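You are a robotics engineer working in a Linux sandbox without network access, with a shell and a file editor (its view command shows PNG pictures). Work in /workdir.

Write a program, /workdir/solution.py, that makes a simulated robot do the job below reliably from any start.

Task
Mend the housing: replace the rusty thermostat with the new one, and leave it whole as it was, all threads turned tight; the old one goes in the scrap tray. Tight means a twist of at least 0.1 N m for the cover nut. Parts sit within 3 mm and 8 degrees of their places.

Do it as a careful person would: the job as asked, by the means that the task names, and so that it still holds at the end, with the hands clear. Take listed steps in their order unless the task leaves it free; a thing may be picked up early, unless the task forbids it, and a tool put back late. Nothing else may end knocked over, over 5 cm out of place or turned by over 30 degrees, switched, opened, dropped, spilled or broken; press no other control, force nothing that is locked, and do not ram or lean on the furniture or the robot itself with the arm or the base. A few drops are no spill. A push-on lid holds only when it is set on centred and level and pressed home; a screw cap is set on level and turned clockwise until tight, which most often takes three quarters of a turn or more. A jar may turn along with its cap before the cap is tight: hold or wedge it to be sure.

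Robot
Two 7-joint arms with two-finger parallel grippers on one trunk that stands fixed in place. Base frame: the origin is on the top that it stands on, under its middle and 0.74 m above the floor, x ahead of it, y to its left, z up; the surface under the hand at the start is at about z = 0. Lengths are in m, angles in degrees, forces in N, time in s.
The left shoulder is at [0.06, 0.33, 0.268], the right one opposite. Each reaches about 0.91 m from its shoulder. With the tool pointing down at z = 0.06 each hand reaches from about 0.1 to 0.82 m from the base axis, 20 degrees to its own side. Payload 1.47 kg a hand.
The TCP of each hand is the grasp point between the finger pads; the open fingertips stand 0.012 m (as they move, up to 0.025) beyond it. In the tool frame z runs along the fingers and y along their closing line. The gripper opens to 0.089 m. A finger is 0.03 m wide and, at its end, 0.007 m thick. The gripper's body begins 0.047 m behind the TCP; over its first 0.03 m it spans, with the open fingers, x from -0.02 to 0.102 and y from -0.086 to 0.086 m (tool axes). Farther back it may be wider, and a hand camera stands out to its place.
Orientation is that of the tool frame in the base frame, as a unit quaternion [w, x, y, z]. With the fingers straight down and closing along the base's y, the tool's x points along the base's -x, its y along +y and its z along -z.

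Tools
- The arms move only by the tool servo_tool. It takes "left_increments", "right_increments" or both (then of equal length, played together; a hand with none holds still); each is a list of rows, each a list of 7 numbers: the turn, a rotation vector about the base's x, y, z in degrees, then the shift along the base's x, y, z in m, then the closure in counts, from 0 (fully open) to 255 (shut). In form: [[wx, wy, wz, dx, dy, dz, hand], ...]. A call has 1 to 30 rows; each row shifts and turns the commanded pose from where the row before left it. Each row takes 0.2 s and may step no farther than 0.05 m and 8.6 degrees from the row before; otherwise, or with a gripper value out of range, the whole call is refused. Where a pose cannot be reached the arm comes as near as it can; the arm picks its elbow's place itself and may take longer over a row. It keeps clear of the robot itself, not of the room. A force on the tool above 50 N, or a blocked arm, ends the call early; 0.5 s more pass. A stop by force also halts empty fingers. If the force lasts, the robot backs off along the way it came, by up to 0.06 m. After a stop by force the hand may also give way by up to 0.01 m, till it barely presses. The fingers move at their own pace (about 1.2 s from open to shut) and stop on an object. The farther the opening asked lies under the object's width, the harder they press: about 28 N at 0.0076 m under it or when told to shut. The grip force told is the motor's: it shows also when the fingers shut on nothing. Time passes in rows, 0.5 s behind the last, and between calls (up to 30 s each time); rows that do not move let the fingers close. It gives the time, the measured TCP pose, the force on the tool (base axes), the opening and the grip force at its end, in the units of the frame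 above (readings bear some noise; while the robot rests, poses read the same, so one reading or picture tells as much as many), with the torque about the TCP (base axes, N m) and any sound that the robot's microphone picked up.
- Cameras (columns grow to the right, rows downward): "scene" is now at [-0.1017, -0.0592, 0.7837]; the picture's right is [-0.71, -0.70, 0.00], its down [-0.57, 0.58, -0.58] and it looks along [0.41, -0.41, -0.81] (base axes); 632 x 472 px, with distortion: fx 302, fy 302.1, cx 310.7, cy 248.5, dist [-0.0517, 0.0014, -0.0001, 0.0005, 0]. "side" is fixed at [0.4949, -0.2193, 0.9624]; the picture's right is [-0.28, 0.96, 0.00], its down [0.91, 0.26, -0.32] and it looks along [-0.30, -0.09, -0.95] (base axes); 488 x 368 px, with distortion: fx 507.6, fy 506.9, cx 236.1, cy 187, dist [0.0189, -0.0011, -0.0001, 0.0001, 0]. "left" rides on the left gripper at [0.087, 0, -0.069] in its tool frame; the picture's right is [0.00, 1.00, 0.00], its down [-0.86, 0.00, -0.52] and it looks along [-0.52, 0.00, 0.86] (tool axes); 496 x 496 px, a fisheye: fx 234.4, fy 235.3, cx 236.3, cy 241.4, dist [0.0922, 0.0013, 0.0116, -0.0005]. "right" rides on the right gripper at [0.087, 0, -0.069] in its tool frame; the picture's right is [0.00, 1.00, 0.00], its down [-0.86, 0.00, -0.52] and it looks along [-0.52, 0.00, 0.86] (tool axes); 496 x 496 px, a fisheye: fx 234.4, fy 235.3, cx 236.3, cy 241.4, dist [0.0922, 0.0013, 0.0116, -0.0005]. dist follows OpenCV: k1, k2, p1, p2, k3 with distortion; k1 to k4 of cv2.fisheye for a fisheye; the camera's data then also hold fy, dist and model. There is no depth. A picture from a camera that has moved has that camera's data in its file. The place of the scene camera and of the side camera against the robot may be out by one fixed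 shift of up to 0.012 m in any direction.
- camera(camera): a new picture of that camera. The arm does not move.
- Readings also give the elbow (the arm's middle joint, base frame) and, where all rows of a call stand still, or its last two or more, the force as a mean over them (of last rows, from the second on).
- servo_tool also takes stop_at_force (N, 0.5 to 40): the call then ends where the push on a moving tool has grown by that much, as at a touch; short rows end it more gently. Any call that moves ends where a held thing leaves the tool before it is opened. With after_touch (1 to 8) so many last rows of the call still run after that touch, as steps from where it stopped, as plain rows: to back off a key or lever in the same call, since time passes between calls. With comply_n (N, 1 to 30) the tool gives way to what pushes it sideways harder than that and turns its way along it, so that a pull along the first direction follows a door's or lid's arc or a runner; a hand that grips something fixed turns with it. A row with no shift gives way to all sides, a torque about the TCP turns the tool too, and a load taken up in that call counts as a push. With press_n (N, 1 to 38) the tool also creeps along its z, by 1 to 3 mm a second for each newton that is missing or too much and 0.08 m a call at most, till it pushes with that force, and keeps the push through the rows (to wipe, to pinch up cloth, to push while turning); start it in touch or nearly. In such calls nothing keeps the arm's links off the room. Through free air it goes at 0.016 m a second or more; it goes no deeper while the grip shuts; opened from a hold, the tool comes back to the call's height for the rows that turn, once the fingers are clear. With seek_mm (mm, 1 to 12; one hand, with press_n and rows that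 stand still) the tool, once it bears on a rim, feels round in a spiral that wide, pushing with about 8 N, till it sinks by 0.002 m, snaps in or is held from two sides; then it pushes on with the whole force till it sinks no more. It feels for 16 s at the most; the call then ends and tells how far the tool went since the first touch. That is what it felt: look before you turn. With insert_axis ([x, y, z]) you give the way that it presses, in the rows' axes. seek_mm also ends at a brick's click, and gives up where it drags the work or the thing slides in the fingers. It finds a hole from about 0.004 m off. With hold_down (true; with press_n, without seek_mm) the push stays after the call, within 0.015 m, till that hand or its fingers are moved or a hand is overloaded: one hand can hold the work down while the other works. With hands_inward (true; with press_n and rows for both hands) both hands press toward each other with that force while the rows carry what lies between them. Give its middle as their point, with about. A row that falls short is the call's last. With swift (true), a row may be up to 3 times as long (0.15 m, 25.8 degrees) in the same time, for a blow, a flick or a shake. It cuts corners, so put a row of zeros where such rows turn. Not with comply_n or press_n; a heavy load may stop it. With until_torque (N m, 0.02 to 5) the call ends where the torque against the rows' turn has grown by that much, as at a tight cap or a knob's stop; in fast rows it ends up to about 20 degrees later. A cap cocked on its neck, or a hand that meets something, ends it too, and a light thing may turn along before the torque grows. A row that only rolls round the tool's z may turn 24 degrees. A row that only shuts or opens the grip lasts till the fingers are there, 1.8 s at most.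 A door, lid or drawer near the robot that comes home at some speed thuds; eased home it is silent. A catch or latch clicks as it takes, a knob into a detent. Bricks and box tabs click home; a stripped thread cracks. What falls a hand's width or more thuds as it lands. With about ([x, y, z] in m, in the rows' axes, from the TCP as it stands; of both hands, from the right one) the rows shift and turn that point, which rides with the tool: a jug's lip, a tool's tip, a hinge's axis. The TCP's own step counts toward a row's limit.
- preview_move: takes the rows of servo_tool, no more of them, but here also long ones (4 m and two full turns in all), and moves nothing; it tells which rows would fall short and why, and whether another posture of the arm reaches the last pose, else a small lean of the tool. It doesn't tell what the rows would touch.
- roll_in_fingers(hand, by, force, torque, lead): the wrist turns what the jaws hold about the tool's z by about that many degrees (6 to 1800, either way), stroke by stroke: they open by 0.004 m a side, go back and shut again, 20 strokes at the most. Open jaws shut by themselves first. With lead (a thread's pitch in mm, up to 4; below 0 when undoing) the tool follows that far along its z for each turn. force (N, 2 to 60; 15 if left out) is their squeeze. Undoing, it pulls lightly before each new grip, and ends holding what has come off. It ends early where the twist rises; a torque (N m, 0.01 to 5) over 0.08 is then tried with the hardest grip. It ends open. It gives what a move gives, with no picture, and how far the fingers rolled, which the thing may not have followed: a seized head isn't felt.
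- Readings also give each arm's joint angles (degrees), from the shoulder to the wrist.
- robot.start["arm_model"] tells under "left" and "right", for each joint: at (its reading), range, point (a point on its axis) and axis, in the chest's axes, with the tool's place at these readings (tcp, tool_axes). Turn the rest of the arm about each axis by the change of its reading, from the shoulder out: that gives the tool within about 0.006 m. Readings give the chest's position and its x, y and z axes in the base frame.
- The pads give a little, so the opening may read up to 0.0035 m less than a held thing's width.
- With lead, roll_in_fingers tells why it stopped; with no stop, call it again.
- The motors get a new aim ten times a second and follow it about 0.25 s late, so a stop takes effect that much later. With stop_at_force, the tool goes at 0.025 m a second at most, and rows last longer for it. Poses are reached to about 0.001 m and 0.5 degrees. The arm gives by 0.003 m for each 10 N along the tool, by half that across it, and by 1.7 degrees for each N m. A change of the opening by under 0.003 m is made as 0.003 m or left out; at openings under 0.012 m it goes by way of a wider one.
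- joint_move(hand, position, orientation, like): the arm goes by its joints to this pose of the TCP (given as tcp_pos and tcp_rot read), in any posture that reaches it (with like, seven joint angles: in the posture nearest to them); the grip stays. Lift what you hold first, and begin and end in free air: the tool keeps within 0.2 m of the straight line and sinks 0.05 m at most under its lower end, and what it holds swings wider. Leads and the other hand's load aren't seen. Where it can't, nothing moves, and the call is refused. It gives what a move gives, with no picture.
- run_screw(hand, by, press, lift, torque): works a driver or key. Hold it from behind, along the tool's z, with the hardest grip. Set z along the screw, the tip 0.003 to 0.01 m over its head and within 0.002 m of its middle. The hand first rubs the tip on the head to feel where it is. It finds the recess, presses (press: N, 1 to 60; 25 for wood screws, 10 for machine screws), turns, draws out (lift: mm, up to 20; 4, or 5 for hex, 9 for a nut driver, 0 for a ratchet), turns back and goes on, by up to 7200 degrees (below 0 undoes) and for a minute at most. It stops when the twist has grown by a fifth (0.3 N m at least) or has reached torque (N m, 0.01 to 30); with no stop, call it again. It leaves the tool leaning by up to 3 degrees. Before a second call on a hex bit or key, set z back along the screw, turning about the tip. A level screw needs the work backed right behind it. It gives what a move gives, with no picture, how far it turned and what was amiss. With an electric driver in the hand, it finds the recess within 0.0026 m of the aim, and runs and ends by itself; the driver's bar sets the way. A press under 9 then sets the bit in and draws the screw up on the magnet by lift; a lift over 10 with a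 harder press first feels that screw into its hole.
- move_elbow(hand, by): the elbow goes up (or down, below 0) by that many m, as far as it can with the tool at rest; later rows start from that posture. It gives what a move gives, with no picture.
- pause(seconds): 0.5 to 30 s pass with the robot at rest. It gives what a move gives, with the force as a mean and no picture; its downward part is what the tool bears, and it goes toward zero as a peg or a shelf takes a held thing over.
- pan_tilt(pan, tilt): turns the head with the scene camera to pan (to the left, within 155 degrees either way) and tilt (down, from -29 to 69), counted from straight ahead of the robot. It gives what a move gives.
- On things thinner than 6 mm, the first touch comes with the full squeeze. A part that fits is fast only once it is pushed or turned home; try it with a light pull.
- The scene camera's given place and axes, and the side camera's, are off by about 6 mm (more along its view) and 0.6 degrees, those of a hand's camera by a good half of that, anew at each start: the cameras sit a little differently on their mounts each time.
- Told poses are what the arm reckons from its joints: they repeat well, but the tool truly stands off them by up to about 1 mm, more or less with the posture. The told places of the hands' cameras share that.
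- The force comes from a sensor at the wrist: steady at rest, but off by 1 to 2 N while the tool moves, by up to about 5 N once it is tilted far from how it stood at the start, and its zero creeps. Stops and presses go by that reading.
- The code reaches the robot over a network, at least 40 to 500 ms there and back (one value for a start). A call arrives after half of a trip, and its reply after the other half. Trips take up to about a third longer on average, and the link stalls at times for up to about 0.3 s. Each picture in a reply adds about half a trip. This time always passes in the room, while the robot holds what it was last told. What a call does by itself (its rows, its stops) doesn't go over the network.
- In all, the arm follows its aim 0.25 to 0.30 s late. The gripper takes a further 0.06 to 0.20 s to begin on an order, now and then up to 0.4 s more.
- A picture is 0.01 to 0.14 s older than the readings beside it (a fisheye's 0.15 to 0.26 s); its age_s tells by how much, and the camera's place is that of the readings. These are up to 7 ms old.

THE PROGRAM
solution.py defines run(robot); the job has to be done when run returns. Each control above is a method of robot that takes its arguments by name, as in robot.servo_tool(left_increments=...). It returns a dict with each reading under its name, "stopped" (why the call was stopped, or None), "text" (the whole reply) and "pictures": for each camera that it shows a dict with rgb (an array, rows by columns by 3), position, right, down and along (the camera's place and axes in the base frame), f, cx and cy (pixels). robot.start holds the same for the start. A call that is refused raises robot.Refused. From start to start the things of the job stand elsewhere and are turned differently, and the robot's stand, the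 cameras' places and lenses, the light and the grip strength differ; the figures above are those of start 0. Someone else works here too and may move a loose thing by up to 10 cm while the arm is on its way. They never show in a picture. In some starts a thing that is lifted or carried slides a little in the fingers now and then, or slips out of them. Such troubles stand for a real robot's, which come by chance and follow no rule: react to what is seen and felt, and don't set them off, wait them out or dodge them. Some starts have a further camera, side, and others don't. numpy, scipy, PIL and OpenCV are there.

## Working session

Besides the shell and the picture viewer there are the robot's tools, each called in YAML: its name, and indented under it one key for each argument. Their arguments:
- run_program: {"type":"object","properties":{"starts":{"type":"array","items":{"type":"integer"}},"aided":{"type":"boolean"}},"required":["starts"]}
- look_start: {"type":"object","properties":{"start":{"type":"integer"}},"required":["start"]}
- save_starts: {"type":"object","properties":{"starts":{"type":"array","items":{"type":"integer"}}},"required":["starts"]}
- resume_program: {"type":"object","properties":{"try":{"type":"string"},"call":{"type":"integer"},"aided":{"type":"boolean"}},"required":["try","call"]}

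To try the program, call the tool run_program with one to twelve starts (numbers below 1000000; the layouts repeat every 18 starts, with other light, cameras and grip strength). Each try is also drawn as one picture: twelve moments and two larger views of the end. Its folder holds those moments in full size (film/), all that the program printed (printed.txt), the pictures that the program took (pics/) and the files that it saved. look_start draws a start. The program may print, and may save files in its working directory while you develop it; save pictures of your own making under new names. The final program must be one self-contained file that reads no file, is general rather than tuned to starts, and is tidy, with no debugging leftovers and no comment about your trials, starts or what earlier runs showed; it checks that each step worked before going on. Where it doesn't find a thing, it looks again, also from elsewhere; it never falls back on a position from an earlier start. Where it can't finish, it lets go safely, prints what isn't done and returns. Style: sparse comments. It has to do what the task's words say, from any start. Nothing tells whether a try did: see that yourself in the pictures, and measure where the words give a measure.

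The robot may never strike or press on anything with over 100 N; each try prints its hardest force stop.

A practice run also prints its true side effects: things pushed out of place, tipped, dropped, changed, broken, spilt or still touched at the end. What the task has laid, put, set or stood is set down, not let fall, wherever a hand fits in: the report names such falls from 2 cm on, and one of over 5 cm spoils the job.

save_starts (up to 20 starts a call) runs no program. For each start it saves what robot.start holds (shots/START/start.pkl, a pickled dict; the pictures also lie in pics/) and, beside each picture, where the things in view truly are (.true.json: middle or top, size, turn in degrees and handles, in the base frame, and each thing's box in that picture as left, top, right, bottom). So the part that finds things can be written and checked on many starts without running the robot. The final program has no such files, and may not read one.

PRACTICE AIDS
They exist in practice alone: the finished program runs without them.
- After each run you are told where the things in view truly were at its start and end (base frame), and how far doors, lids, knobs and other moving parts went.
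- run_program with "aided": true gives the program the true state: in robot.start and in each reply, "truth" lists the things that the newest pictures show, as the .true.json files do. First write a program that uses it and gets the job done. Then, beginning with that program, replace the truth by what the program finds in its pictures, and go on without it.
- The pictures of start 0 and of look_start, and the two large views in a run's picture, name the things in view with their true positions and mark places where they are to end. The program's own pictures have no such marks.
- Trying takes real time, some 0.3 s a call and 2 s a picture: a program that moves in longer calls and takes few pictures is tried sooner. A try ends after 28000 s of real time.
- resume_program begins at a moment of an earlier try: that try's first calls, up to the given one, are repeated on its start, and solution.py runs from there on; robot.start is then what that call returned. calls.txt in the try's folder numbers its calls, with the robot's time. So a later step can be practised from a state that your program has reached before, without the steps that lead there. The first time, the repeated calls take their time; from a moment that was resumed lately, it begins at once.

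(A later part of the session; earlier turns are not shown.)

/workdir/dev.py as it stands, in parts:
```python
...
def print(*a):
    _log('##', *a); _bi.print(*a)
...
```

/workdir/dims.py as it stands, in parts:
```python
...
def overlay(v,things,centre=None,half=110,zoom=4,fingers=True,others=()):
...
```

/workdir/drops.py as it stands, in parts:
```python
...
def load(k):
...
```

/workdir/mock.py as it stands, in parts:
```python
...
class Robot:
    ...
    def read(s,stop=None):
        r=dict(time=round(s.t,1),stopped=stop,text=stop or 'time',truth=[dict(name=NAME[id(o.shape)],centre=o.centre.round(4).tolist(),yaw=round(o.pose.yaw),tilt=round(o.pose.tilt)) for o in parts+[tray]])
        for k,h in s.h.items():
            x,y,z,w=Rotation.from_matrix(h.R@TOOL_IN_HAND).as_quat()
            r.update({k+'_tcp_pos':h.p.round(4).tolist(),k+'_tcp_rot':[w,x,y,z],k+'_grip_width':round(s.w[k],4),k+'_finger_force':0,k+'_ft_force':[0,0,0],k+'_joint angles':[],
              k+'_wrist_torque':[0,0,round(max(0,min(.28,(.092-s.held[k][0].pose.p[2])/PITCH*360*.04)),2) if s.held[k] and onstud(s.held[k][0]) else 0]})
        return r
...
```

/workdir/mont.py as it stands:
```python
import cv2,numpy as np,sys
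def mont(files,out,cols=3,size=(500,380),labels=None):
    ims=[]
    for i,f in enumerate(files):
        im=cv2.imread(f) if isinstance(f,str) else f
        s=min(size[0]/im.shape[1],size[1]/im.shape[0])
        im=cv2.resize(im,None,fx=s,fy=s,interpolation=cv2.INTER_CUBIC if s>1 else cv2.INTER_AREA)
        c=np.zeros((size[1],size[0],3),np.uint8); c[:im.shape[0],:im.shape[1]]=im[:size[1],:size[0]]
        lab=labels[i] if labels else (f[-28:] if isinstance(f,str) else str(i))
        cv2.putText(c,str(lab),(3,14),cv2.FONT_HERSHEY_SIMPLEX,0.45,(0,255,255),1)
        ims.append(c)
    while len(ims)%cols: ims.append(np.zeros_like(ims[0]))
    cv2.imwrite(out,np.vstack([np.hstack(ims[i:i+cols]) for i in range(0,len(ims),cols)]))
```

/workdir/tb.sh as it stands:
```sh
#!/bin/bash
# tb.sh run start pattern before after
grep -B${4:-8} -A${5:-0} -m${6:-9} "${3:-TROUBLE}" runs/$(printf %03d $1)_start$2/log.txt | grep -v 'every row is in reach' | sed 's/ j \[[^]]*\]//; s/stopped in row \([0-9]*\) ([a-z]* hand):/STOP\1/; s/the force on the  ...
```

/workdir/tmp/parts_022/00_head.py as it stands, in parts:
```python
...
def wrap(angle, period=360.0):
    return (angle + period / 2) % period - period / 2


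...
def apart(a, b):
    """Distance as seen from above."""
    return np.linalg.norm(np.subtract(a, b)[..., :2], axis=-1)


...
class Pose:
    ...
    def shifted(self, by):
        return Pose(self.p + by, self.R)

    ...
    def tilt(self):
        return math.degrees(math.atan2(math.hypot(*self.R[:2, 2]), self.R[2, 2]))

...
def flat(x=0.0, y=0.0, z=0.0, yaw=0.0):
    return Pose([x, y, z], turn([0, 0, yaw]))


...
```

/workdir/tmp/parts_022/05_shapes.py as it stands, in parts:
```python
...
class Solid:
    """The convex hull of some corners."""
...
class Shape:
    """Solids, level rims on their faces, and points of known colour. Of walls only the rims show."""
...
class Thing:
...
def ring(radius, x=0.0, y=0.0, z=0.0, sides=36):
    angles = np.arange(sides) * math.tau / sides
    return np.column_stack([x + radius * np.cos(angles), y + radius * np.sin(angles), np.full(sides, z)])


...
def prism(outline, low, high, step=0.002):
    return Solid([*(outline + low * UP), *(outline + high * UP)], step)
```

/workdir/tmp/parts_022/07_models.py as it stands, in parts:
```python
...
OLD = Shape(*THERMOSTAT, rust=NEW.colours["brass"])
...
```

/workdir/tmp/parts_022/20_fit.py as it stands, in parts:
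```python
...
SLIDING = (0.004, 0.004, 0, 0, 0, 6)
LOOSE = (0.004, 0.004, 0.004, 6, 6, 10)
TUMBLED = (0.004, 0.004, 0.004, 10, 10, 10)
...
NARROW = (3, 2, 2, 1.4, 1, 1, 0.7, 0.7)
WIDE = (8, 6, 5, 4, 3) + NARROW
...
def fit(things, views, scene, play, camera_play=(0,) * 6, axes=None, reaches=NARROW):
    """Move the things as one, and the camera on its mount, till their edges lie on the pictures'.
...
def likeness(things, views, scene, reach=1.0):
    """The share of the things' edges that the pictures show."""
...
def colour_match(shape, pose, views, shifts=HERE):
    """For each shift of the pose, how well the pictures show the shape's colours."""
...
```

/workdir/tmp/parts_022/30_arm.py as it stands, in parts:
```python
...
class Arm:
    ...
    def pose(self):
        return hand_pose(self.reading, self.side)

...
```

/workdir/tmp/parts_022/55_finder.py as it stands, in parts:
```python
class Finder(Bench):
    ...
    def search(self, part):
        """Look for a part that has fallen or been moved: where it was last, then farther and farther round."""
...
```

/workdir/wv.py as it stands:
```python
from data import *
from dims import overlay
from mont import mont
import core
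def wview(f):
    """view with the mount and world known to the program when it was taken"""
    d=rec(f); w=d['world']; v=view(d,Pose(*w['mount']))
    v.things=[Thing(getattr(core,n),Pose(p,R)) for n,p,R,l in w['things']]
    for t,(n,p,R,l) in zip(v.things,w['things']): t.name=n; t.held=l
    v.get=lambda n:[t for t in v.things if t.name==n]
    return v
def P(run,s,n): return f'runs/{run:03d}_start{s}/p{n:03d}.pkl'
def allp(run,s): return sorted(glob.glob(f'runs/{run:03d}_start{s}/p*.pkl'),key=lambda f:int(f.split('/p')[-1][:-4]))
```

```bash
cd /workdir && ./tb.sh 22 14 "TROUBLE the fingers did" 13 0; echo; ./tb.sh 22 106 TROUBLE 9 0; echo;  ./tb.sh 22 107 "TROUBLE the nut" 7 0; echo; W=230 ./tb.sh 22 108 "TROUBLE no hand" 12 0; grep -B3 -A3 "TROUBLE stopped" runs/022_start14/log.txt runs/022_start108/log.txt -h | cut -c1-140
```

```text
431 move_ l  {'by': 0.2} t 709.6 [0.2108, -0.1698, 0.1657] yaw 150.2 tilt 0.0 F [0.2, 0.6, 0.2] Tz 0.0 w 0.0425 0.1 left hand out of reach, approached as far as the arm can: r
432 servo l n1 g186  t 710.9 [0.2109, -0.1698, 0.1657] yaw 150.2 tilt 0.0 F [0.2, 0.5, 0.0] Tz 0.0 w 0.0245 0.1 
434 servo l n7 g186  t 713.0 [0.3212, -0.1497, 0.0779] yaw 149.9 tilt 0.0 F [0.0, 0.5, 0.3] Tz 0.0 w 0.0245 0.1 
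435 pause l   t 714.1 [0.3213, -0.1499, 0.0782] yaw 149.9 tilt 0.0 F [0.2, 0.6, 0.1] Tz 0.0 w 0.0245 0.1 
436 camera left
>> locate nut [ 321.27 -150.66    6.5 ] yaw 148.377 tilt 0.0 moved [ 0.18 -0.32  0.  ] alike 0.672 col [0.71]
437 servo l n1 g186  t 715.3 [0.321, -0.151, 0.0587] yaw 148.1 tilt 0.0 F [0.4, 0.4, -0.3] Tz 0.01 w 0.0245 0.0 
      T nut (0.35, -0.159, 0.007) -2.0 0
438 servo l n11 g186 {sf5} t 718.2 [0.3207, -0.1503, 0.0276] yaw 148.1 tilt 0.0 F [0.4, 0.6, 0.1] Tz 0.0 w 0.0245 0.0 
      T nut (0.399, -0.171, 0.007) -2.0 0
439 servo l n1 g255  t 719.6 [0.3217, -0.151, 0.0274] yaw 148.1 tilt 0.0 F [0.1, 0.5, 0.4] Tz 0.0 w 0.0 23.3 
>> TROUBLE the fingers did not get hold of the nut

282 camera right
284 servo r n12 g189  t 465.5 [0.262, 0.092, 0.1136] yaw 152.7 tilt 9.2 F [-0.2, -0.2, 0.2] Tz 0.01 w 0.0224 0.1 
285 pause r   t 466.6 [0.2619, 0.0919, 0.1137] yaw 152.7 tilt 9.2 F [-0.2, -0.2, 0.2] Tz 0.01 w 0.0224 0.1 
286 camera right
>> locate new thermostat [273.05  90.57  25.33] yaw 171.914 tilt 12.497 moved [ 0.41 -0.15 -1.36] alike 0.67 col [0.9]
287 servo r n4 g189  t 468.7 [0.2624, 0.0769, 0.0911] yaw 170.9 tilt 15.5 F [-0.2, -0.2, 0.3] Tz 0.0 w 0.0224 0.0 
288 servo r n2 g189  t 469.8 [0.2627, 0.0775, 0.0907] yaw 170.7 tilt 15.5 F [-0.3, -0.3, 0.1] Tz 0.01 w 0.0224 0.1 
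289 servo r n10 g189 {sf5} t 471.9 [0.265, 0.0809, 0.0768] yaw 170.6 tilt 15.4 F [-1.3, -0.4, 0.9] Tz -0.03 w 0.0224 0.1 STOP7 force
>> TROUBLE the fingers met something at the new thermostat

>> tight [0.   0.08 0.12 0.18 0.17 0.22 0.21] [ 0.    0.01  0.01  0.01  0.    0.    0.01 -0.01 -0.01  0.    0.   -0.05] 92.2
601 servo r n1 g186  t 924.3 [0.2602, 0.0278, 0.1193] yaw -11.3 tilt 0.2 F [-0.1, 1.1, -1.1] Tz 0.0 w 0.0243 0.0 
602 servo r n11 g186 {sf8} t 927.1 [0.2603, 0.0279, 0.169] yaw -11.3 tilt 0.3 F [0.2, 1.2, -1.4] Tz -0.01 w 0.0243 0.3 
603 pause r   t 928.2 [0.2601, 0.0277, 0.1685] yaw -11.3 tilt 0.2 F [0.2, 1.2, -1.3] Tz -0.01 w 0.0243 0.1 
604 camera right
>> locate nut [257.28  27.78  98.5 ] yaw 4.008 tilt 0.0 moved [-3.03 -0.28  0.  ] alike 0.433 col [0.71]
>> seated nut [-0.4   3.12  0.  ] -85.747
>> TROUBLE the nut does not sit right

41 servo l n30 g0  t 86.4 [0.2617, -0.3196, 0.2047] yaw 107.1 tilt 0.3 F [-0.3, 0.2, 0.1] Tz -0.02 w 0.0889 0.0 
42 servo l n2 g0  t 88.5 [0.261, -0.3202, 0.1594] yaw 107.1 tilt 0.2 F [-0.2, 0.2, 0.2] Tz -0.01 w 0.0889 0.0 
43 pause l   t 89.7 [0.261, -0.3202, 0.1596] yaw 107.1 tilt 0.2 F [-0.2, 0.2, 0.0] Tz -0.01 w 0.0889 0.1 
44 camera left
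46 servo l n16 g0  t 94.1 [0.2612, -0.3198, 0.1599] yaw -142.7 tilt 0.0 F [-0.2, 0.2, 0.1] Tz -0.01 w 0.0889 0.0 
47 pause l   t 95.2 [0.2612, -0.3198, 0.1597] yaw -142.7 tilt 0.0 F [-0.3, 0.1, 0.0] Tz -0.02 w 0.0889 0.2 
48 camera left
50 servo l n10 g0  t 98.5 [0.2606, -0.3198, 0.1593] yaw 157.0 tilt 0.2 F [-0.6, 0.3, 0.0] Tz -0.01 w 0.0889 0.1 
51 pause l   t 99.6 [0.2608, -0.3199, 0.1595] yaw 157.2 tilt 0.2 F [-0.3, 0.1, 0.1] Tz -0.01 w 0.0889 0.1 
52 camera left
>> TROUBLE no hand has room to turn the nut
      T cover (0.35, 0.15, 0.08) -89.0 0
366 servo l n22 g255  t 595.1 [0.3475, 0.0754, 0.1926] yaw 150.5 tilt 0.2 F [0.2, 0.7, -0.2] Tz 0.0 w 0.0 11.6 j [8, -16, 32, 137, 10, 57, 4
      T cover (0.36, 0.114, 0.033) -93.0 1
>> TROUBLE stopped in row 9 (left hand): the held thing left the tool; the commanded pose is now the measured one
## Trying to put the cover back on: stopped in row 9 (left hand): the held thing left the tool; the commanded pose is now the measured one
367 pause l  {'seconds': 0.5} t 596.2 [0.3476, 0.0754, 0.1925] yaw 150.3 tilt 0.0 F [0.3, 0.7, -0.2] Tz 0.01 w 0.0 22.2 j [8, -16, 32, 138, 
      T cover (0.36, 0.114, 0.031) -93.0 0
--
339 preview right every row is in reach
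340 servo r n20 g255  t 577.0 [0.3048, -0.2222, 0.1935] yaw -144.4 tilt 8.8 F [0.1, -0.2, 0.9] Tz 0.0 w 0.0 23.1 j [8, -33, 16, 150, 7, 70, 
      T new (0.306, -0.172, 0.057) 141.0 16
>> TROUBLE stopped in row 13 (right hand): the held thing left the tool; the commanded pose is now the measured one
## Trying to seat the new thermostat: stopped in row 13 (right hand): the held thing left the tool; the commanded pose is now the measured o
341 pause r  {'seconds': 0.5} t 578.2 [0.3048, -0.2222, 0.1935] yaw -144.3 tilt 8.8 F [-0.1, -0.1, 0.8] Tz 0.01 w 0.0 22.3 j [8, -33, 16, 15
      T new (0.31, -0.155, 0.03) 176.0 0
```

```bash
cd /workdir && grep -h ">> found" runs/022_start{106,108}/log.txt | sed 's/array//g; s/np.float64//g'; for d in runs/022_*; do grep ">> found" $d/log.txt | grep -c None; done | tr '\n' ' '; cat > tmp/t.py <<'E'
import sys; sys.path.insert(0,'/workdir')
from wv import *
ims=[]
for ns in ((274,278,282),(287,291,295)):
    vs=[wview(P(22,8,n)) for n in ns]
    scene=[t for t in vs[0].things if t.name!='OLD']
    for reaches,play in ((WIDE[2:],TUMBLED),(NARROW,TUMBLED),(NARROW,LOOSE),(NARROW,SLIDING)):
        t=Thing(OLD,flat(.259,-.0192,.033,180))
        a=fit([t],vs,scene,play,reaches=reaches)
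        print(ns,len(reaches),play[3],(t.centre*1e3).round(1),round(t.pose.yaw),round(t.pose.tilt),round(a,2),colour_match(OLD,t.pose,vs).round(2),round(likeness([t],vs,[]),2))
        if play is LOOSE: ims+=[overlay(v,[t],t.centre,55,3,others=scene) for v in vs]
cv2.imwrite('tmp/a.png',np.vstack([np.hstack(ims[:3]),np.hstack(ims[3:])]))
E
python3 tmp/t.py
```

```text
>> found [(([ 0.26, -0.02,  0.  ]), 89.8, (0.6)), (([0.47, 0.01, 0.  ]), -107.8, (0.62)), (([ 0.13, -0.13,  0.  ]), 82.1, (0.7)), (([ 0.28,  0.15, -0.  ]), -0.4, (0.72)), (([0.27, 0.09, 0.  ]), 153.1, (0.56))]
>> found [(([ 0.25, -0.32,  0.  ]), 89.4, (0.31)), (([ 0.51, -0.25,  0.  ]), -76.2, (0.58)), (([ 0.18, -0.54,  0.  ]), 78.6, (0.68)), (([ 0.27, -0.15,  0.  ]), -0.2, (0.69)), (([ 0.28, -0.06,  0.  ]), 85.0, (0.63))]
0 0 0 0 0 0 0 0 0 0 0 0 (274, 278, 282) 11 10 [262.  -20.7  58.1] -170 3 0.74 [0.83] 0.72
(274, 278, 282) 8 10 [262.  -20.7  58.1] -170 3 0.74 [0.83] 0.72
(274, 278, 282) 8 6 [262.  -20.7  58.1] -170 3 0.74 [0.83] 0.72
(274, 278, 282) 8 0 [261.5 -20.6  57. ] -172 0 0.63 [0.84] 0.64
(287, 291, 295) 11 10 [262.1 -20.7  57.7] -170 4 0.72 [0.81] 0.71
(287, 291, 295) 8 10 [261.7 -20.8  58. ] -170 3 0.69 [0.82] 0.69
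(287, 291, 295) 8 6 [261.7 -20.8  58. ] -170 3 0.69 [0.82] 0.69
(287, 291, 295) 8 0 [261.3 -20.7  57. ] -173 0 0.62 [0.85] 0.62
```

View /workdir/tmp/a.png

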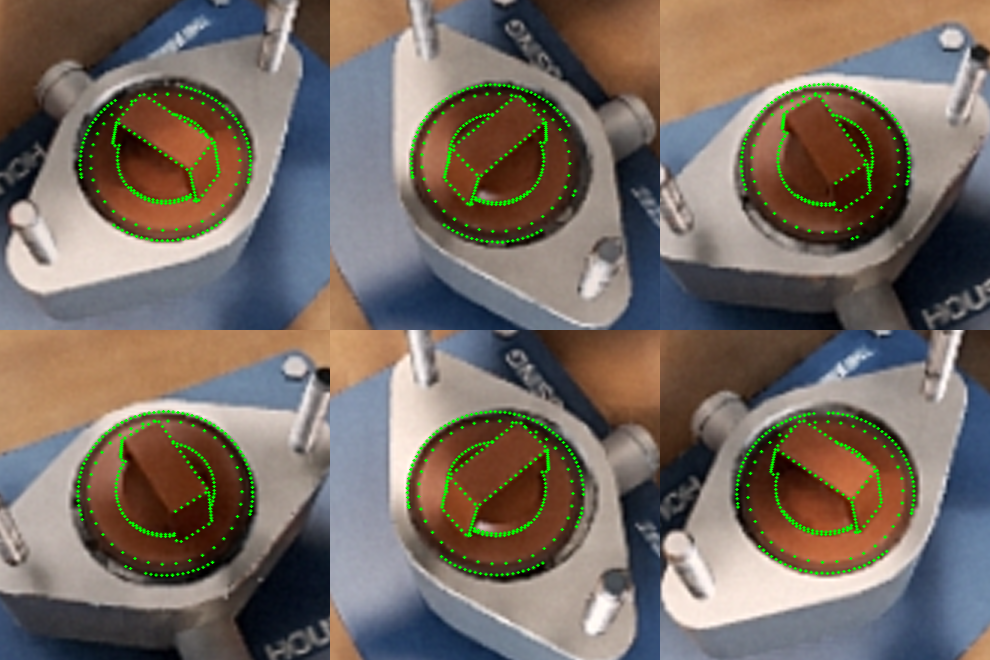

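```bash
cd /workdir && cat > tmp/t.py <<'E'
import sys; sys.path.insert(0,'/workdir')
from wv import *
ims=[]
for n in (282,286):
    v=wview(P(22,106,n)); t=v.get('NEW')[0]; fit([t],[v],[],LOOSE); ims.append(overlay(v,[t],t.centre,83,2))
v=wview(P(22,107,604)); t=min(v.get('NUT'),key=lambda t:-t.pose.p[1]); ims.append(overlay(v,[t],t.centre,41.5,4)); ims.append(overlay(v,[],t.centre,41.5,4))
sc=[x for x in v.things if x is not t]
print(t.pose.yaw,likeness([t],[v],sc),fit([t],[v],sc,SLIDING),t.centre,t.pose.yaw)
cv2.imwrite('tmp/a.png',np.hstack(ims))
E
python3 tmp/t.py; sed -n '/^289 /,/^322 /p' runs/022_start106/log.txt | grep -v "in reach" | grep -v "pause\|camera" | sed 's/ j \[[^]]*\]//' | cut -c1-200
```

```text
-10.782926781765596 0.41517650063620537 0.4429998930457669 [0.26040221 0.02789201 0.0985    ] -6.984853038592386
289 servo r n10 g189 {'stop_at_force': 5} t 471.9 [0.265, 0.0809, 0.0768] yaw 170.6 tilt 15.4 F [-1.3, -0.4, 0.9] Tz -0.03 w 0.0224 0.1 stopped in row 7 (right hand): the force on the tool changed by 
>> TROUBLE the fingers met something at the new thermostat
## Trying to seat the new thermostat: the fingers met something at the new thermostat
291 servo r n10 g189 {'stop_at_force': 10} t 475.6 [0.2555, 0.0714, 0.1247] yaw 170.7 tilt 15.5 F [-0.5, -0.2, 0.1] Tz -0.01 w 0.0224 0.1 
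>> STEP find the new thermostat
292 servo r n1 g0  t 477.4 [0.2556, 0.0711, 0.125] yaw 170.7 tilt 15.5 F [-0.3, -0.3, 0.1] Tz 0.0 w 0.0884 0.1 
294 servo r n9 g0  t 479.9 [0.2728, 0.0904, 0.1997] yaw 143.0 tilt 0.2 F [-0.5, -0.3, 0.1] Tz 0.01 w 0.0884 0.0 
298 servo r n15 g0  t 485.0 [0.2728, 0.0902, 0.1997] yaw -116.9 tilt 0.4 F [-0.4, -0.4, 0.1] Tz 0.01 w 0.0884 0.1 
302 servo r n15 g0  t 490.0 [0.2727, 0.0903, 0.2001] yaw -16.8 tilt 0.3 F [-0.4, -0.1, 0.2] Tz 0.0 w 0.0884 0.0 
>> recognise new thermostat [272.57  90.39  24.62] 12.001 0.822
>> STEP seat the new thermostat
307 move_ r  {'by': 0.2} t 495.7 [0.2728, 0.0903, 0.2001] yaw -16.8 tilt 0.3 F [-0.5, -0.2, 0.2] Tz 0.0 w 0.0884 0.1 right hand out of reach, approached as far as the arm can: row 1
308 servo r n1 g189  t 497.3 [0.2727, 0.0904, 0.2] yaw -16.8 tilt 0.3 F [-0.4, -0.1, 0.2] Tz 0.0 w 0.0229 0.1 
310 servo r n11 g189  t 500.3 [0.2727, 0.0908, 0.1249] yaw -76.0 tilt 0.0 F [0.0, 0.0, 0.5] Tz 0.0 w 0.0229 0.1 
314 servo r n15 g189  t 505.4 [0.3035, 0.0682, 0.1057] yaw -6.0 tilt 29.1 F [-0.5, -0.4, 0.0] Tz -0.03 w 0.0224 0.0 
>> locate new thermostat [273.    90.62  25.1 ] yaw -9.384 tilt 13.78 moved [0.43 0.22 0.37] alike 0.632 col [0.79]
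317 servo r n1 g189  t 507.9 [0.2941, 0.0711, 0.0885] yaw -6.6 tilt 29.2 F [-0.5, -0.4, 0.1] Tz -0.03 w 0.0224 0.1 
318 servo r n10 g189 {'stop_at_force': 5} t 510.6 [0.2819, 0.0797, 0.0627] yaw -6.6 tilt 29.2 F [-0.5, -0.4, 0.3] Tz -0.03 w 0.0224 0.0 
319 servo r n1 g255  t 512.0 [0.2819, 0.0797, 0.0627] yaw -6.6 tilt 29.2 F [-0.2, -0.4, 0.5] Tz -0.03 w 0.0121 28.2 
      T new (0.273, 0.09, 0.025) -100.0 14
321 servo r n17 g255 {'stop_at_force': 12} t 517.2 [0.2825, 0.0792, 0.1119] yaw -6.6 tilt 29.2 F [-0.2, -0.4, -0.7] Tz -0.03 w 0.0121 28.0 
      T new (0.273, 0.09, 0.074) -100.0 14
```

View /workdir/tmp/a.png

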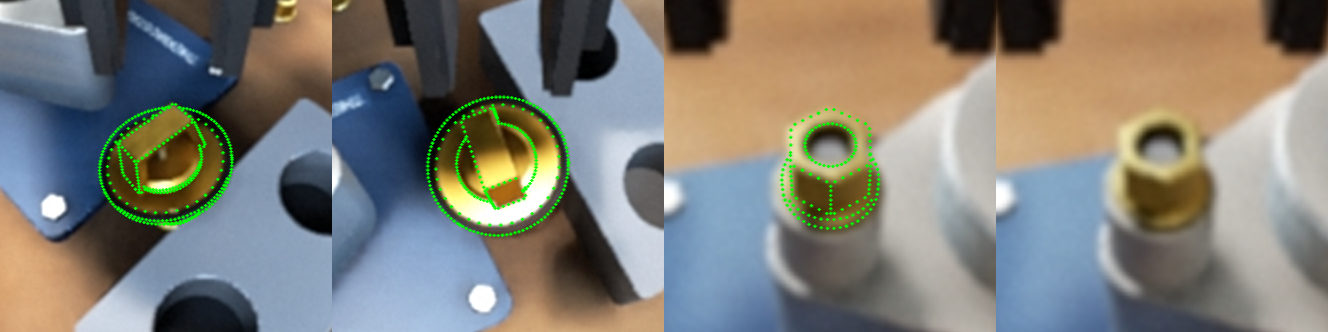

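```bash
cd /workdir && cat > stats.py <<'E'
import sys,glob,re,collections,numpy as np
for d in sorted(sum((glob.glob(f'runs/{int(r):03d}_*') for r in sys.argv[1:]),[])):
    A=collections.defaultdict(list)
    for l in open(d+'/log.txt'):
        m=re.match(r'>> locate (\w+).* alike ([\d.]+)',l)
        if m: A[m[1]].append(float(m[2]))
        m=re.match(r'>> hold (\w+)\D*([\d.]+) ([\d.]+)',l)
        if m: A['h'+m[1]].append(float(m[2]))
    print(d[5:].ljust(14),' '.join(f"{k} {' '.join(str(round(100*x)) for x in sorted(v)[:(4 if k=='nut' else 1)])} |" for k,v in sorted(A.items())))
E
python3 stats.py 22
```

```text
022_start100   cover 57 | hcover 64 | hnew 67 | hnut 40 | hrusty 65 | new 63 | nut 51 56 57 57 | rusty 59 |
022_start101   cover 56 | hcover 64 | hnew 64 | hnut 42 | hrusty 62 | new 62 | nut 4 50 52 56 | rusty 55 |
022_start102   cover 61 | hcover 66 | hnew 65 | hnut 52 | hrusty 69 | new 69 | nut 58 59 60 61 | rusty 61 |
022_start103   cover 58 | hcover 59 | hnew 61 | hnut 38 | hrusty 57 | new 66 | nut 48 51 52 54 | rusty 57 |
022_start105   cover 62 | hcover 62 | hnew 72 | hnut 60 | hrusty 65 | new 68 | nut 58 60 60 61 | rusty 60 |
022_start106   cover 55 | hcover 60 | hnew 77 | hnut 46 | hrusty 62 | new 63 | nut 54 57 57 57 | rusty 58 |
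022_start107   cover 54 | hcover 58 | hnew 62 | hnut 38 | hrusty 57 | new 28 | nut 43 47 48 51 | rusty 57 |
022_start108   cover 62 | hcover 67 | hnew 62 | hnut 50 | hrusty 68 | new 70 | nut 53 55 58 64 | rusty 62 |
022_start109   cover 68 | hcover 72 | hnew 74 | hnut 57 | hrusty 62 | new 70 | nut 59 60 64 64 | rusty 64 |
022_start14    cover 60 | hcover 62 | hnew 69 | hnut 50 | hrusty 68 | new 70 | nut 56 57 57 58 | rusty 63 |
022_start3     cover 63 | hcover 66 | hnew 60 | hnut 46 | hrusty 69 | new 70 | nut 60 61 61 61 | rusty 59 |
022_start8     cover 60 | hcover 59 | hnew 67 | hnut 52 | hrusty 44 | new 66 | nut 55 62 64 67 | rusty 40 |
```

```bash
cd /workdir && cat > nutv.py <<'E'
import os; os.environ['OMP_NUM_THREADS']='1'; os.environ['OPENBLAS_NUM_THREADS']='1'
from wv import *
import re
def locs(run,s,name='nut'):
    """(call number, located centre, yaw, alike) of each locate"""
    n=None
    for l in open(f'runs/{run:03d}_start{s}/log.txt'):
        m=re.match(r'(\d+) camera',l)
        if m: n=int(m[1])
        m=re.match(r'>> locate %s[^\[]*\[(.*?)\] yaw (\S+) .* alike ([\d.]+)'%name,l)
        if m: yield n,np.array(m[1].split(),float)/1e3,float(m[2]),float(m[3])
def starts(run): return [int(d.split('start')[1]) for d in sorted(glob.glob(f'runs/{run:03d}_start*'))]
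E
cat > tmp/t.py <<'E'
import sys; sys.path.insert(0,'/workdir')
from nutv import *
rows=[]
for s in (109,105,103):
    L=list(locs(22,s)); ims=[]
    for n,c,yaw,a in [L[i] for i in (0,1,5,6,9)]:
        v=wview(P(22,s,n)); ims.append(overlay(v,[],c,24,5))
    rows.append(np.hstack(ims))
cv2.imwrite('tmp/a.png',np.vstack(rows))
E
python3 tmp/t.py
```

```text
(no output)
```

View /workdir/tmp/a.png

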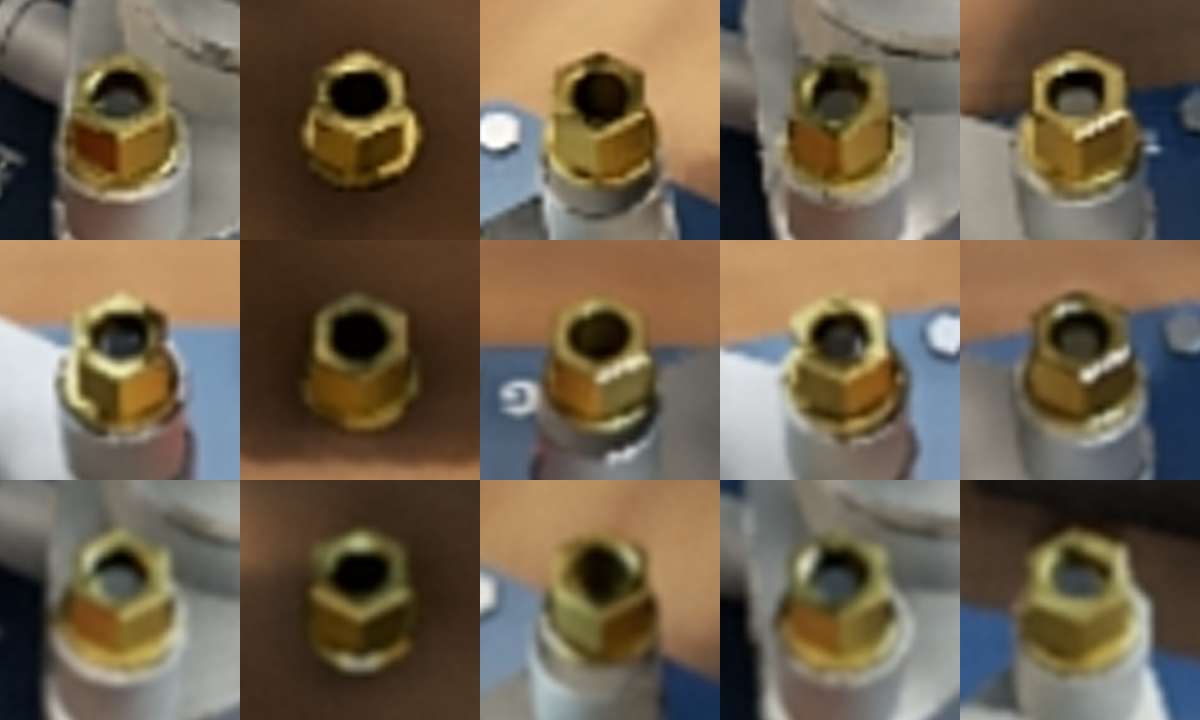

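```bash
cd /workdir && cat > tmp/nutfit.py <<'E'
import sys; sys.path.insert(0,'/workdir')
from nutv import *
from multiprocessing import Pool
cv2.setNumThreads(1)
def model(fr=8.4,f0=0,f1=3,hr=7.5,h0=3,h1=13,ho=4.2,kind=0):
    fr,f0,f1,hr,h0,h1,ho=np.array([fr,f0,f1,hr,h0,h1,ho])/1e3
    fl=prism(ring(fr,sides=24),f0,f1); hx=prism(ring(hr,sides=6),h0,h1,.0015); rims=[ring(ho,z=z) for z in (0,h1)]
    if kind==1: fl=Solid([*ring(fr,z=f0,sides=24),*ring(.0065,z=f1,sides=24)])
    return Shape([fl,hx],rims,period=60,brass=ring(.0055,z=.006,sides=6))
V=eval(sys.argv[1])
def one(s):
    out=[]; M=[model(**k) for k in V]
    for i,(n,c,yaw,a) in enumerate(locs(22,s)):
        if a<.2: continue
        v=wview(P(22,s,n)); t=min(v.get('NUT'),key=lambda t:np.linalg.norm(t.centre-c)); sc=[x for x in v.things if x is not t]
        if t.pose.tilt>.5: continue
        row=[]
        for m in M:
            q=Thing(m,t.pose); a=fit([q],[v],sc,SLIDING); d=v.hand.R.T@(q.pose.p-t.pose.p)*1e3
            f=0
            for sh in ring(.004,sides=6):
                w=Thing(m,t.pose.shifted(sh)@flat(yaw=15)); b=fit([w],[v],sc,SLIDING)
                if apart(w.pose.p,q.pose.p)>.0015: f=max(f,b)
            row.append((a,f,d[0],d[1],wrap(q.pose.yaw-t.pose.yaw,60)))
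        out.append(row)
    return out
if __name__=='__main__':
    with Pool(2) as p: R=np.array(sum(p.map(one,starts(22)),[]))
    for k,r in zip(V,R.transpose(1,0,2)):
        print(k,'true %.3f p5 %.2f min %.2f false %.2f max %.2f gap min %.2f'%(r[:,0].mean(),np.percentile(r[:,0],5),r[:,0].min(),r[:,1].mean(),r[:,1].max(),(r[:,0]-r[:,1]).min()),'bias',r[:,2:].mean(0).round(2),'sd',r[:,2:].std(0).round(2))
E
timeout 550 python3 tmp/nutfit.py "[{},dict(h0=.1),dict(f1=2,h0=2),dict(f1=2.5,h0=2.5),dict(f0=.5),dict(f0=1,kind=1),dict(f0=1.5,kind=1),dict(hr=7.3),dict(h1=12.6),dict(ho=4),dict(ho=4.4),dict(fr=8.2),dict(fr=8.6)]"
```

```text
{} true 0.622 p5 0.51 min 0.44 false 0.42 max 0.54 gap min -0.01 bias [-0.23 -0.06  0.41] sd [0.57 0.33 1.66]
{'h0': 0.1} true 0.630 p5 0.50 min 0.44 false 0.41 max 0.55 gap min -0.10 bias [-0.17 -0.05  0.4 ] sd [0.54 0.33 1.68]
{'f1': 2, 'h0': 2} true 0.625 p5 0.49 min 0.44 false 0.42 max 0.58 gap min -0.14 bias [-0.19 -0.07  0.29] sd [0.53 0.33 1.73]
{'f1': 2.5, 'h0': 2.5} true 0.625 p5 0.50 min 0.45 false 0.41 max 0.53 gap min -0.01 bias [-0.22 -0.07  0.38] sd [0.56 0.33 1.68]
{'f0': 0.5} true 0.626 p5 0.52 min 0.41 false 0.41 max 0.54 gap min -0.00 bias [-0.24 -0.07  0.41] sd [0.54 0.33 1.73]
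{'f0': 1, 'kind': 1} true 0.631 p5 0.51 min 0.46 false 0.43 max 0.53 gap min 0.03 bias [-0.24 -0.09  0.38] sd [0.55 0.34 1.65]
{'f0': 1.5, 'kind': 1} true 0.632 p5 0.50 min 0.46 false 0.42 max 0.53 gap min 0.02 bias [-0.28 -0.09  0.44] sd [0.55 0.34 1.66]
{'hr': 7.3} true 0.613 p5 0.50 min 0.44 false 0.41 max 0.55 gap min -0.01 bias [-0.26 -0.07  0.2 ] sd [0.56 0.34 1.69]
{'h1': 12.6} true 0.622 p5 0.50 min 0.45 false 0.40 max 0.55 gap min 0.01 bias [ 0.   -0.05  0.45] sd [0.57 0.32 1.67]
{'ho': 4} true 0.619 p5 0.50 min 0.44 false 0.41 max 0.55 gap min -0.00 bias [-0.22 -0.07  0.38] sd [0.56 0.33 1.66]
{'ho': 4.4} true 0.616 p5 0.51 min 0.41 false 0.41 max 0.55 gap min -0.02 bias [-0.23 -0.06  0.44] sd [0.56 0.33 1.64]
{'fr': 8.2} true 0.624 p5 0.50 min 0.44 false 0.40 max 0.54 gap min 0.01 bias [-0.22 -0.06  0.43] sd [0.56 0.33 1.66]
{'fr': 8.6} true 0.616 p5 0.49 min 0.40 false 0.42 max 0.53 gap min -0.06 bias [-0.24 -0.07  0.4 ] sd [0.55 0.34 1.65]
```

```bash
cd /workdir && cat > tmp/nutfit2.py <<'E'
import sys; sys.path.insert(0,'/workdir')
from nutv import *
from multiprocessing import Pool
cv2.setNumThreads(1)
def model(**c):
    return Shape([Solid([*ring(.0083,z=.001,sides=24),*ring(.0065,z=.003,sides=24)]),prism(ring(.0075,sides=6),.003,.0128,.0015)],[ring(.0042,z=z) for z in (0,.0128)],period=60,**c)
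M=model(brass=ring(.0055,z=.006,sides=6))
CS=[M,model(brass=[*ring(.0058,z=.0128,sides=6),*ring(.006,z=.003,sides=6)]),model(brass=ring(.0058,z=.0128,sides=6))]
def resharp(v,k):
    im=np.asarray(v.picture['rgb'],np.float32)
    if k>0: im=cv2.GaussianBlur(im,(0,0),k)
    if k<0: im=im-k*(im-cv2.GaussianBlur(im,(0,0),1.0))
    b=cv2.GaussianBlur(im.mean(axis=2),(0,0),5)[...,None]+40
    v.slopes=[cv2.Scharr(im,-1,*o)/32/b for o in((1,0),(0,1))]
V=[.6,0,-1,-2]
def one(s):
    out=[]
    for i,(n,c,yaw,a) in enumerate(locs(22,s)):
        if a<.2: continue
        v=wview(P(22,s,n)); t=min(v.get('NUT'),key=lambda t:np.linalg.norm(t.centre-c)); sc=[x for x in v.things if x is not t]
        if t.pose.tilt>.5: continue
        row=[]
        for k in V:
            resharp(v,k)
            sco=lambda q,a:[a]+[a+.3*colour_match(m,q.pose,[v])[0] for m in CS]
            q=Thing(M,t.pose); A=sco(q,fit([q],[v],sc,SLIDING)); F=np.zeros(4)
            for sh in ring(.004,sides=6):
                w=Thing(M,t.pose.shifted(sh)@flat(yaw=15)); b=fit([w],[v],sc,SLIDING)
                if apart(w.pose.p,q.pose.p)>.0015: F=np.maximum(F,sco(w,b))
            row.append((A,F))
        out.append(row)
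    return out
if __name__=='__main__':
    with Pool(2) as p: R=np.array(sum(p.map(one,starts(22)),[]))
    for i,k in enumerate(V):
      for j in range(4):
        a,f=R[:,i,0,j],R[:,i,1,j]
        print(k,j,'true %.3f p5 %.2f min %.2f false %.2f max %.2f gap'%(a.mean(),np.percentile(a,5),a.min(),f.mean(),f.max()),np.sort(a-f)[:5].round(2))
E
timeout 550 python3 tmp/nutfit2.py
cat > tmp/t.py <<'E'
import sys; sys.path.insert(0,'/workdir')
from nutv import *
def sharp(rgb):
    g=np.asarray(rgb,np.float32).mean(2)[100:400,100:400]
    def top(s): 
        b=cv2.GaussianBlur(g,(0,0),s); return np.percentile(np.hypot(cv2.Scharr(b,-1,1,0),cv2.Scharr(b,-1,0,1)),99.5)
    return round(float(top(.5)/top(2.5)),2)
print(sorted(sharp(pickle.load(open(f'shots/{s}/start.pkl','rb'))['pictures'][c]['rgb']) for s in range(58) for c in ('right',)))
print({s:sharp([v for v in map(wview,allp(22,s)[:4]) if v.rec['side']=='right'][0].picture['rgb']) for s in starts(22)})
E
python3 tmp/t.py
```

```text
0.6 0 true 0.628 p5 0.51 min 0.41 false 0.43 max 0.53 gap [-0.    0.04  0.05  0.06  0.06]
0.6 1 true 0.852 p5 0.74 min 0.62 false 0.65 max 0.75 gap [-0.01  0.04  0.04  0.05  0.05]
0.6 2 true 0.872 p5 0.77 min 0.63 false 0.66 max 0.79 gap [0.02 0.06 0.06 0.07 0.07]
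0.6 3 true 0.865 p5 0.75 min 0.62 false 0.64 max 0.77 gap [0.01 0.06 0.06 0.08 0.09]
0 0 true 0.659 p5 0.54 min 0.50 false 0.46 max 0.54 gap [0.04 0.04 0.07 0.08 0.08]
0 1 true 0.883 p5 0.77 min 0.72 false 0.69 max 0.78 gap [0.03 0.04 0.05 0.06 0.07]
0 2 true 0.903 p5 0.80 min 0.76 false 0.70 max 0.80 gap [0.04 0.07 0.08 0.08 0.09]
0 3 true 0.896 p5 0.78 min 0.75 false 0.69 max 0.79 gap [0.06 0.07 0.07 0.08 0.09]
-1 0 true 0.694 p5 0.60 min 0.55 false 0.52 max 0.62 gap [-0.06  0.06  0.08  0.08  0.08]
-1 1 true 0.918 p5 0.82 min 0.79 false 0.75 max 0.86 gap [-0.06  0.03  0.07  0.07  0.08]
-1 2 true 0.939 p5 0.85 min 0.78 false 0.76 max 0.86 gap [-0.06  0.06  0.08  0.08  0.09]
-1 3 true 0.931 p5 0.85 min 0.72 false 0.75 max 0.85 gap [-0.1   0.08  0.08  0.08  0.09]
-2 0 true 0.708 p5 0.62 min 0.59 false 0.56 max 0.64 gap [-0.03  0.03  0.06  0.07  0.07]
-2 1 true 0.932 p5 0.85 min 0.81 false 0.78 max 0.87 gap [-0.02  0.03  0.03  0.05  0.08]
-2 2 true 0.953 p5 0.88 min 0.82 false 0.80 max 0.89 gap [-0.02  0.03  0.05  0.07  0.09]
-2 3 true 0.945 p5 0.87 min 0.76 false 0.78 max 0.89 gap [-0.06  0.03  0.07  0.07  0.07]
[1.96, 1.97, 1.98, 1.98, 2.04, 2.07, 2.08, 2.09, 2.12, 2.13, 2.19, 2.2, 2.23, 2.24, 2.28, 2.29, 2.29, 2.34, 2.34, 2.35, 2.4, 2.43, 2.43, 2.45, 2.45, 2.46, 2.47, 2.47, 2.52, 2.53, 2.53, 2.55, 2.57, 2.6, 2.61, 2.64, 2.64, 2.66, 2.67, 2.67, 2.69, 2.72, 2.72, 2.75, 2.79, 2.81, 2.83, 2.85, 2.85, 2.93, 2.93, 2.98, 3.0, 3.03, 3.06, 3.06, 3.19, 3.24]
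{100: 2.27, 101: 2.03, 102: 2.58, 103: 2.26, 105: 2.36, 106: 2.33, 107: 2.04, 108: 2.78, 109: 2.8, 14: 2.49, 3: 2.61, 8: 2.9}
```

```bash
cd /workdir && cat > tight.py <<'E'
import sys,glob,re
for d in sorted(sum((glob.glob(f'runs/{int(r):03d}_*') for r in sys.argv[1:]),[])):
    L=open(d+'/log.txt').read().split('\n')
    for i,l in enumerate(L):
        if not l.startswith('>> tight'): continue
        j=max(k for k in range(i) if 'until_torque' in L[k]); out=''
        for m in L[j:i]:
            a=re.search(r'yaw (\S+) tilt.* Tz (\S+) w (\S+)',m); t=re.search(r'T nut \(.*\) (\S+)',m)
            if a: out+=f' | {float(a[1])%60:.0f} T{float(a[2])*100:.0f} w{float(a[3])*1e4-130:.0f}'
            if t: out+=f' N{float(t[1])%60:.0f}'
        print(d[9:],out)
E
python3 tight.py 22 | cut -c6-
```

```text
100  | 1 T-12 w-1 N31 | 60 T15 w-1 N30 | 58 T18 w3 N28 | 56 T21 w3 N27 | 54 T18 w3 N25 | 52 T22 w3 N24 | 50 T32 w3 N23
100  | 0 T-7 w-1 N30 | 58 T8 w3 N29 | 57 T13 w3 N27 | 54 T14 w3 N26 | 53 T16 w3 N24 | 51 T18 w3 N23 | 49 T24 w3 N21 | 47 T26 w3 N20
101  | 50 T-10 w2 N21 | 48 T14 w2 N20 | 46 T16 w2 N19 | 44 T15 w2 N17 | 42 T24 w2 N16 | 40 T23 w2 N14
101  | 0 T-5 w-1 N31 | 58 T9 w2 N29 | 57 T14 w2 N28 | 55 T17 w2 N27 | 53 T17 w2 N25 | 51 T21 w2 N24 | 49 T22 w2 N22
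102  | 0 T-10 w3 N30 | 60 T16 w-1 N29 | 57 T22 w3 N28 | 55 T25 w3 N26
102  | 0 T-6 w-1 N30 | 58 T14 w-1 N29 | 57 T20 w3 N27 | 55 T18 w3 N25 | 53 T18 w3 N24 | 51 T24 w3 N23 | 49 T25 w3 N21 | 47 T31 w3 N20
103  | 2 T0 w-1 N32 | 1 T15 w-1 N31 | 59 T18 w-1 N29 | 57 T13 w2 N27 | 55 T23 w2 N26 | 53 T29 w2 N25
103  | 60 T1 w-1 N30 | 58 T12 w-1 N28 | 56 T10 w-1 N26 | 54 T15 w2 N25 | 52 T16 w2 N23 | 50 T18 w2 N22 | 48 T23 w2 N20 | 46 T31 w2 N19
105  | 58 T-11 w3 N27 | 57 T10 w3 | 55 T18 w3 N26 | 53 T20 w3 N25 | 51 T24 w3 N23 | 49 T28 w3 N22
105  | 0 T-8 w-1 N30 | 58 T5 w3 N29 | 56 T15 w3 N27 | 54 T17 w3 N26 | 52 T19 w3 N24 | 50 T23 w3 N23 | 48 T25 w3 N22
106  | 60 T-9 w2 N29 | 58 T9 w2 N28 | 56 T14 w-2 N27 | 54 T21 w2 N25 | 53 T24 w2 N24
106  | 59 T1 w-2 N29 | 57 T10 w-2 N28 | 55 T7 w2 N26 | 54 T13 w2 N24 | 52 T14 w2 N23 | 50 T19 w2 N21 | 48 T26 w2 N20
107  | 0 T-11 w3 N29 | 59 T16 w-1 | 56 T19 w3 N27 | 55 T20 w3 N26 | 53 T24 w3 N25
107  | 1 T-7 w-1 N31 | 59 T8 w-1 N29 | 57 T12 w3 N28 | 55 T18 w3 N26 | 53 T17 w3 N25 | 51 T22 w3 N23 | 49 T21 w3 N22
107  | 50 T-13 w-1 N20 | 49 T14 w3 | 47 T27 w3 | 45 T26 w7 N19
108  | 60 T-7 w3 N31 | 58 T16 w3 N29 | 56 T8 w3 N28 | 54 T16 w3 N26 | 52 T27 w3 N25 | 51 T29 w3 N24
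108  | 0 T-8 w-1 N30 | 58 T12 w-1 N28 | 56 T16 w-1 N26 | 55 T9 w-1 N25 | 52 T12 w3 N23 | 50 T26 w3 N21 | 49 T27 w3 N20
109  | 60 T-10 w2 N29 | 58 T12 w-2 N28 | 56 T16 w2 N27 | 54 T17 w2 N26 | 52 T21 w2 N24 | 50 T31 w2 N23 | 49 T26 w6 N22
109  | 57 T-10 w-2 N27 | 56 T8 w-2 N26 | 54 T15 w2 N24 | 52 T22 w2 N23 | 50 T25 w2 N21
14  | 60 T-2 w3 N29 | 58 T11 w-1 N28 | 56 T15 w3 N26 | 54 T14 w3 N25 | 52 T25 w3 N24 | 50 T31 w3 N22
14  | 2 T-5 w-1 N32 | 0 T11 w-1 N31 | 58 T12 w3 N29 | 56 T13 w3 N27 | 54 T14 w3 N26 | 53 T16 w3 N24 | 51 T24 w3 N23 | 48 T26 w3 N21
3  | 17 T-12 w3 N46 | 16 T16 w3 | 14 T18 w3 N45 | 12 T25 w3 N44 | 10 T29 w3 N43
3  | 3 T-6 w-2 N33 | 1 T6 w-2 N31 | 59 T14 w3 N30 | 57 T9 w3 N28 | 55 T20 w3 N27 | 54 T15 w3 N25 | 52 T23 w3 N24 | 50 T26 w3 N22
8  | 0 T-3 w-2 N30 | 59 T14 w-2 N29 | 57 T9 w1 N27 | 55 T17 w1 N26 | 53 T24 w1 N25 | 51 T21 w1 N23 | 49 T27 w4 | 47 T22 w4
8  | 0 T-6 w1 N31 | 59 T11 w1 N29 | 57 T13 w1 N27 | 55 T15 w1 N26 | 53 T16 w1 N24 | 51 T20 w1 N23 | 49 T21 w1 N22
```

```bash
cd /workdir && cat > tmp/t.py <<'E'
import sys; sys.path.insert(0,'/workdir')
from nutv import *
ims=[]
pipe=Shape([Solid([(x,y,z+.031) for x,z,_ in ring(.0125,sides=16) for y in(-.066,.066)])])
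for n in (274,278,282,323,352):
    v=wview(P(22,8,n)); H=v.get('HOUSING')[0]; ims.append(overlay(v,[Thing(pipe,H.pose)],H.centre,100,1.5,others=[H]))
cv2.imwrite('tmp/a.png',np.hstack(ims))
E
python3 tmp/t.py
```

```text
(no output)
```

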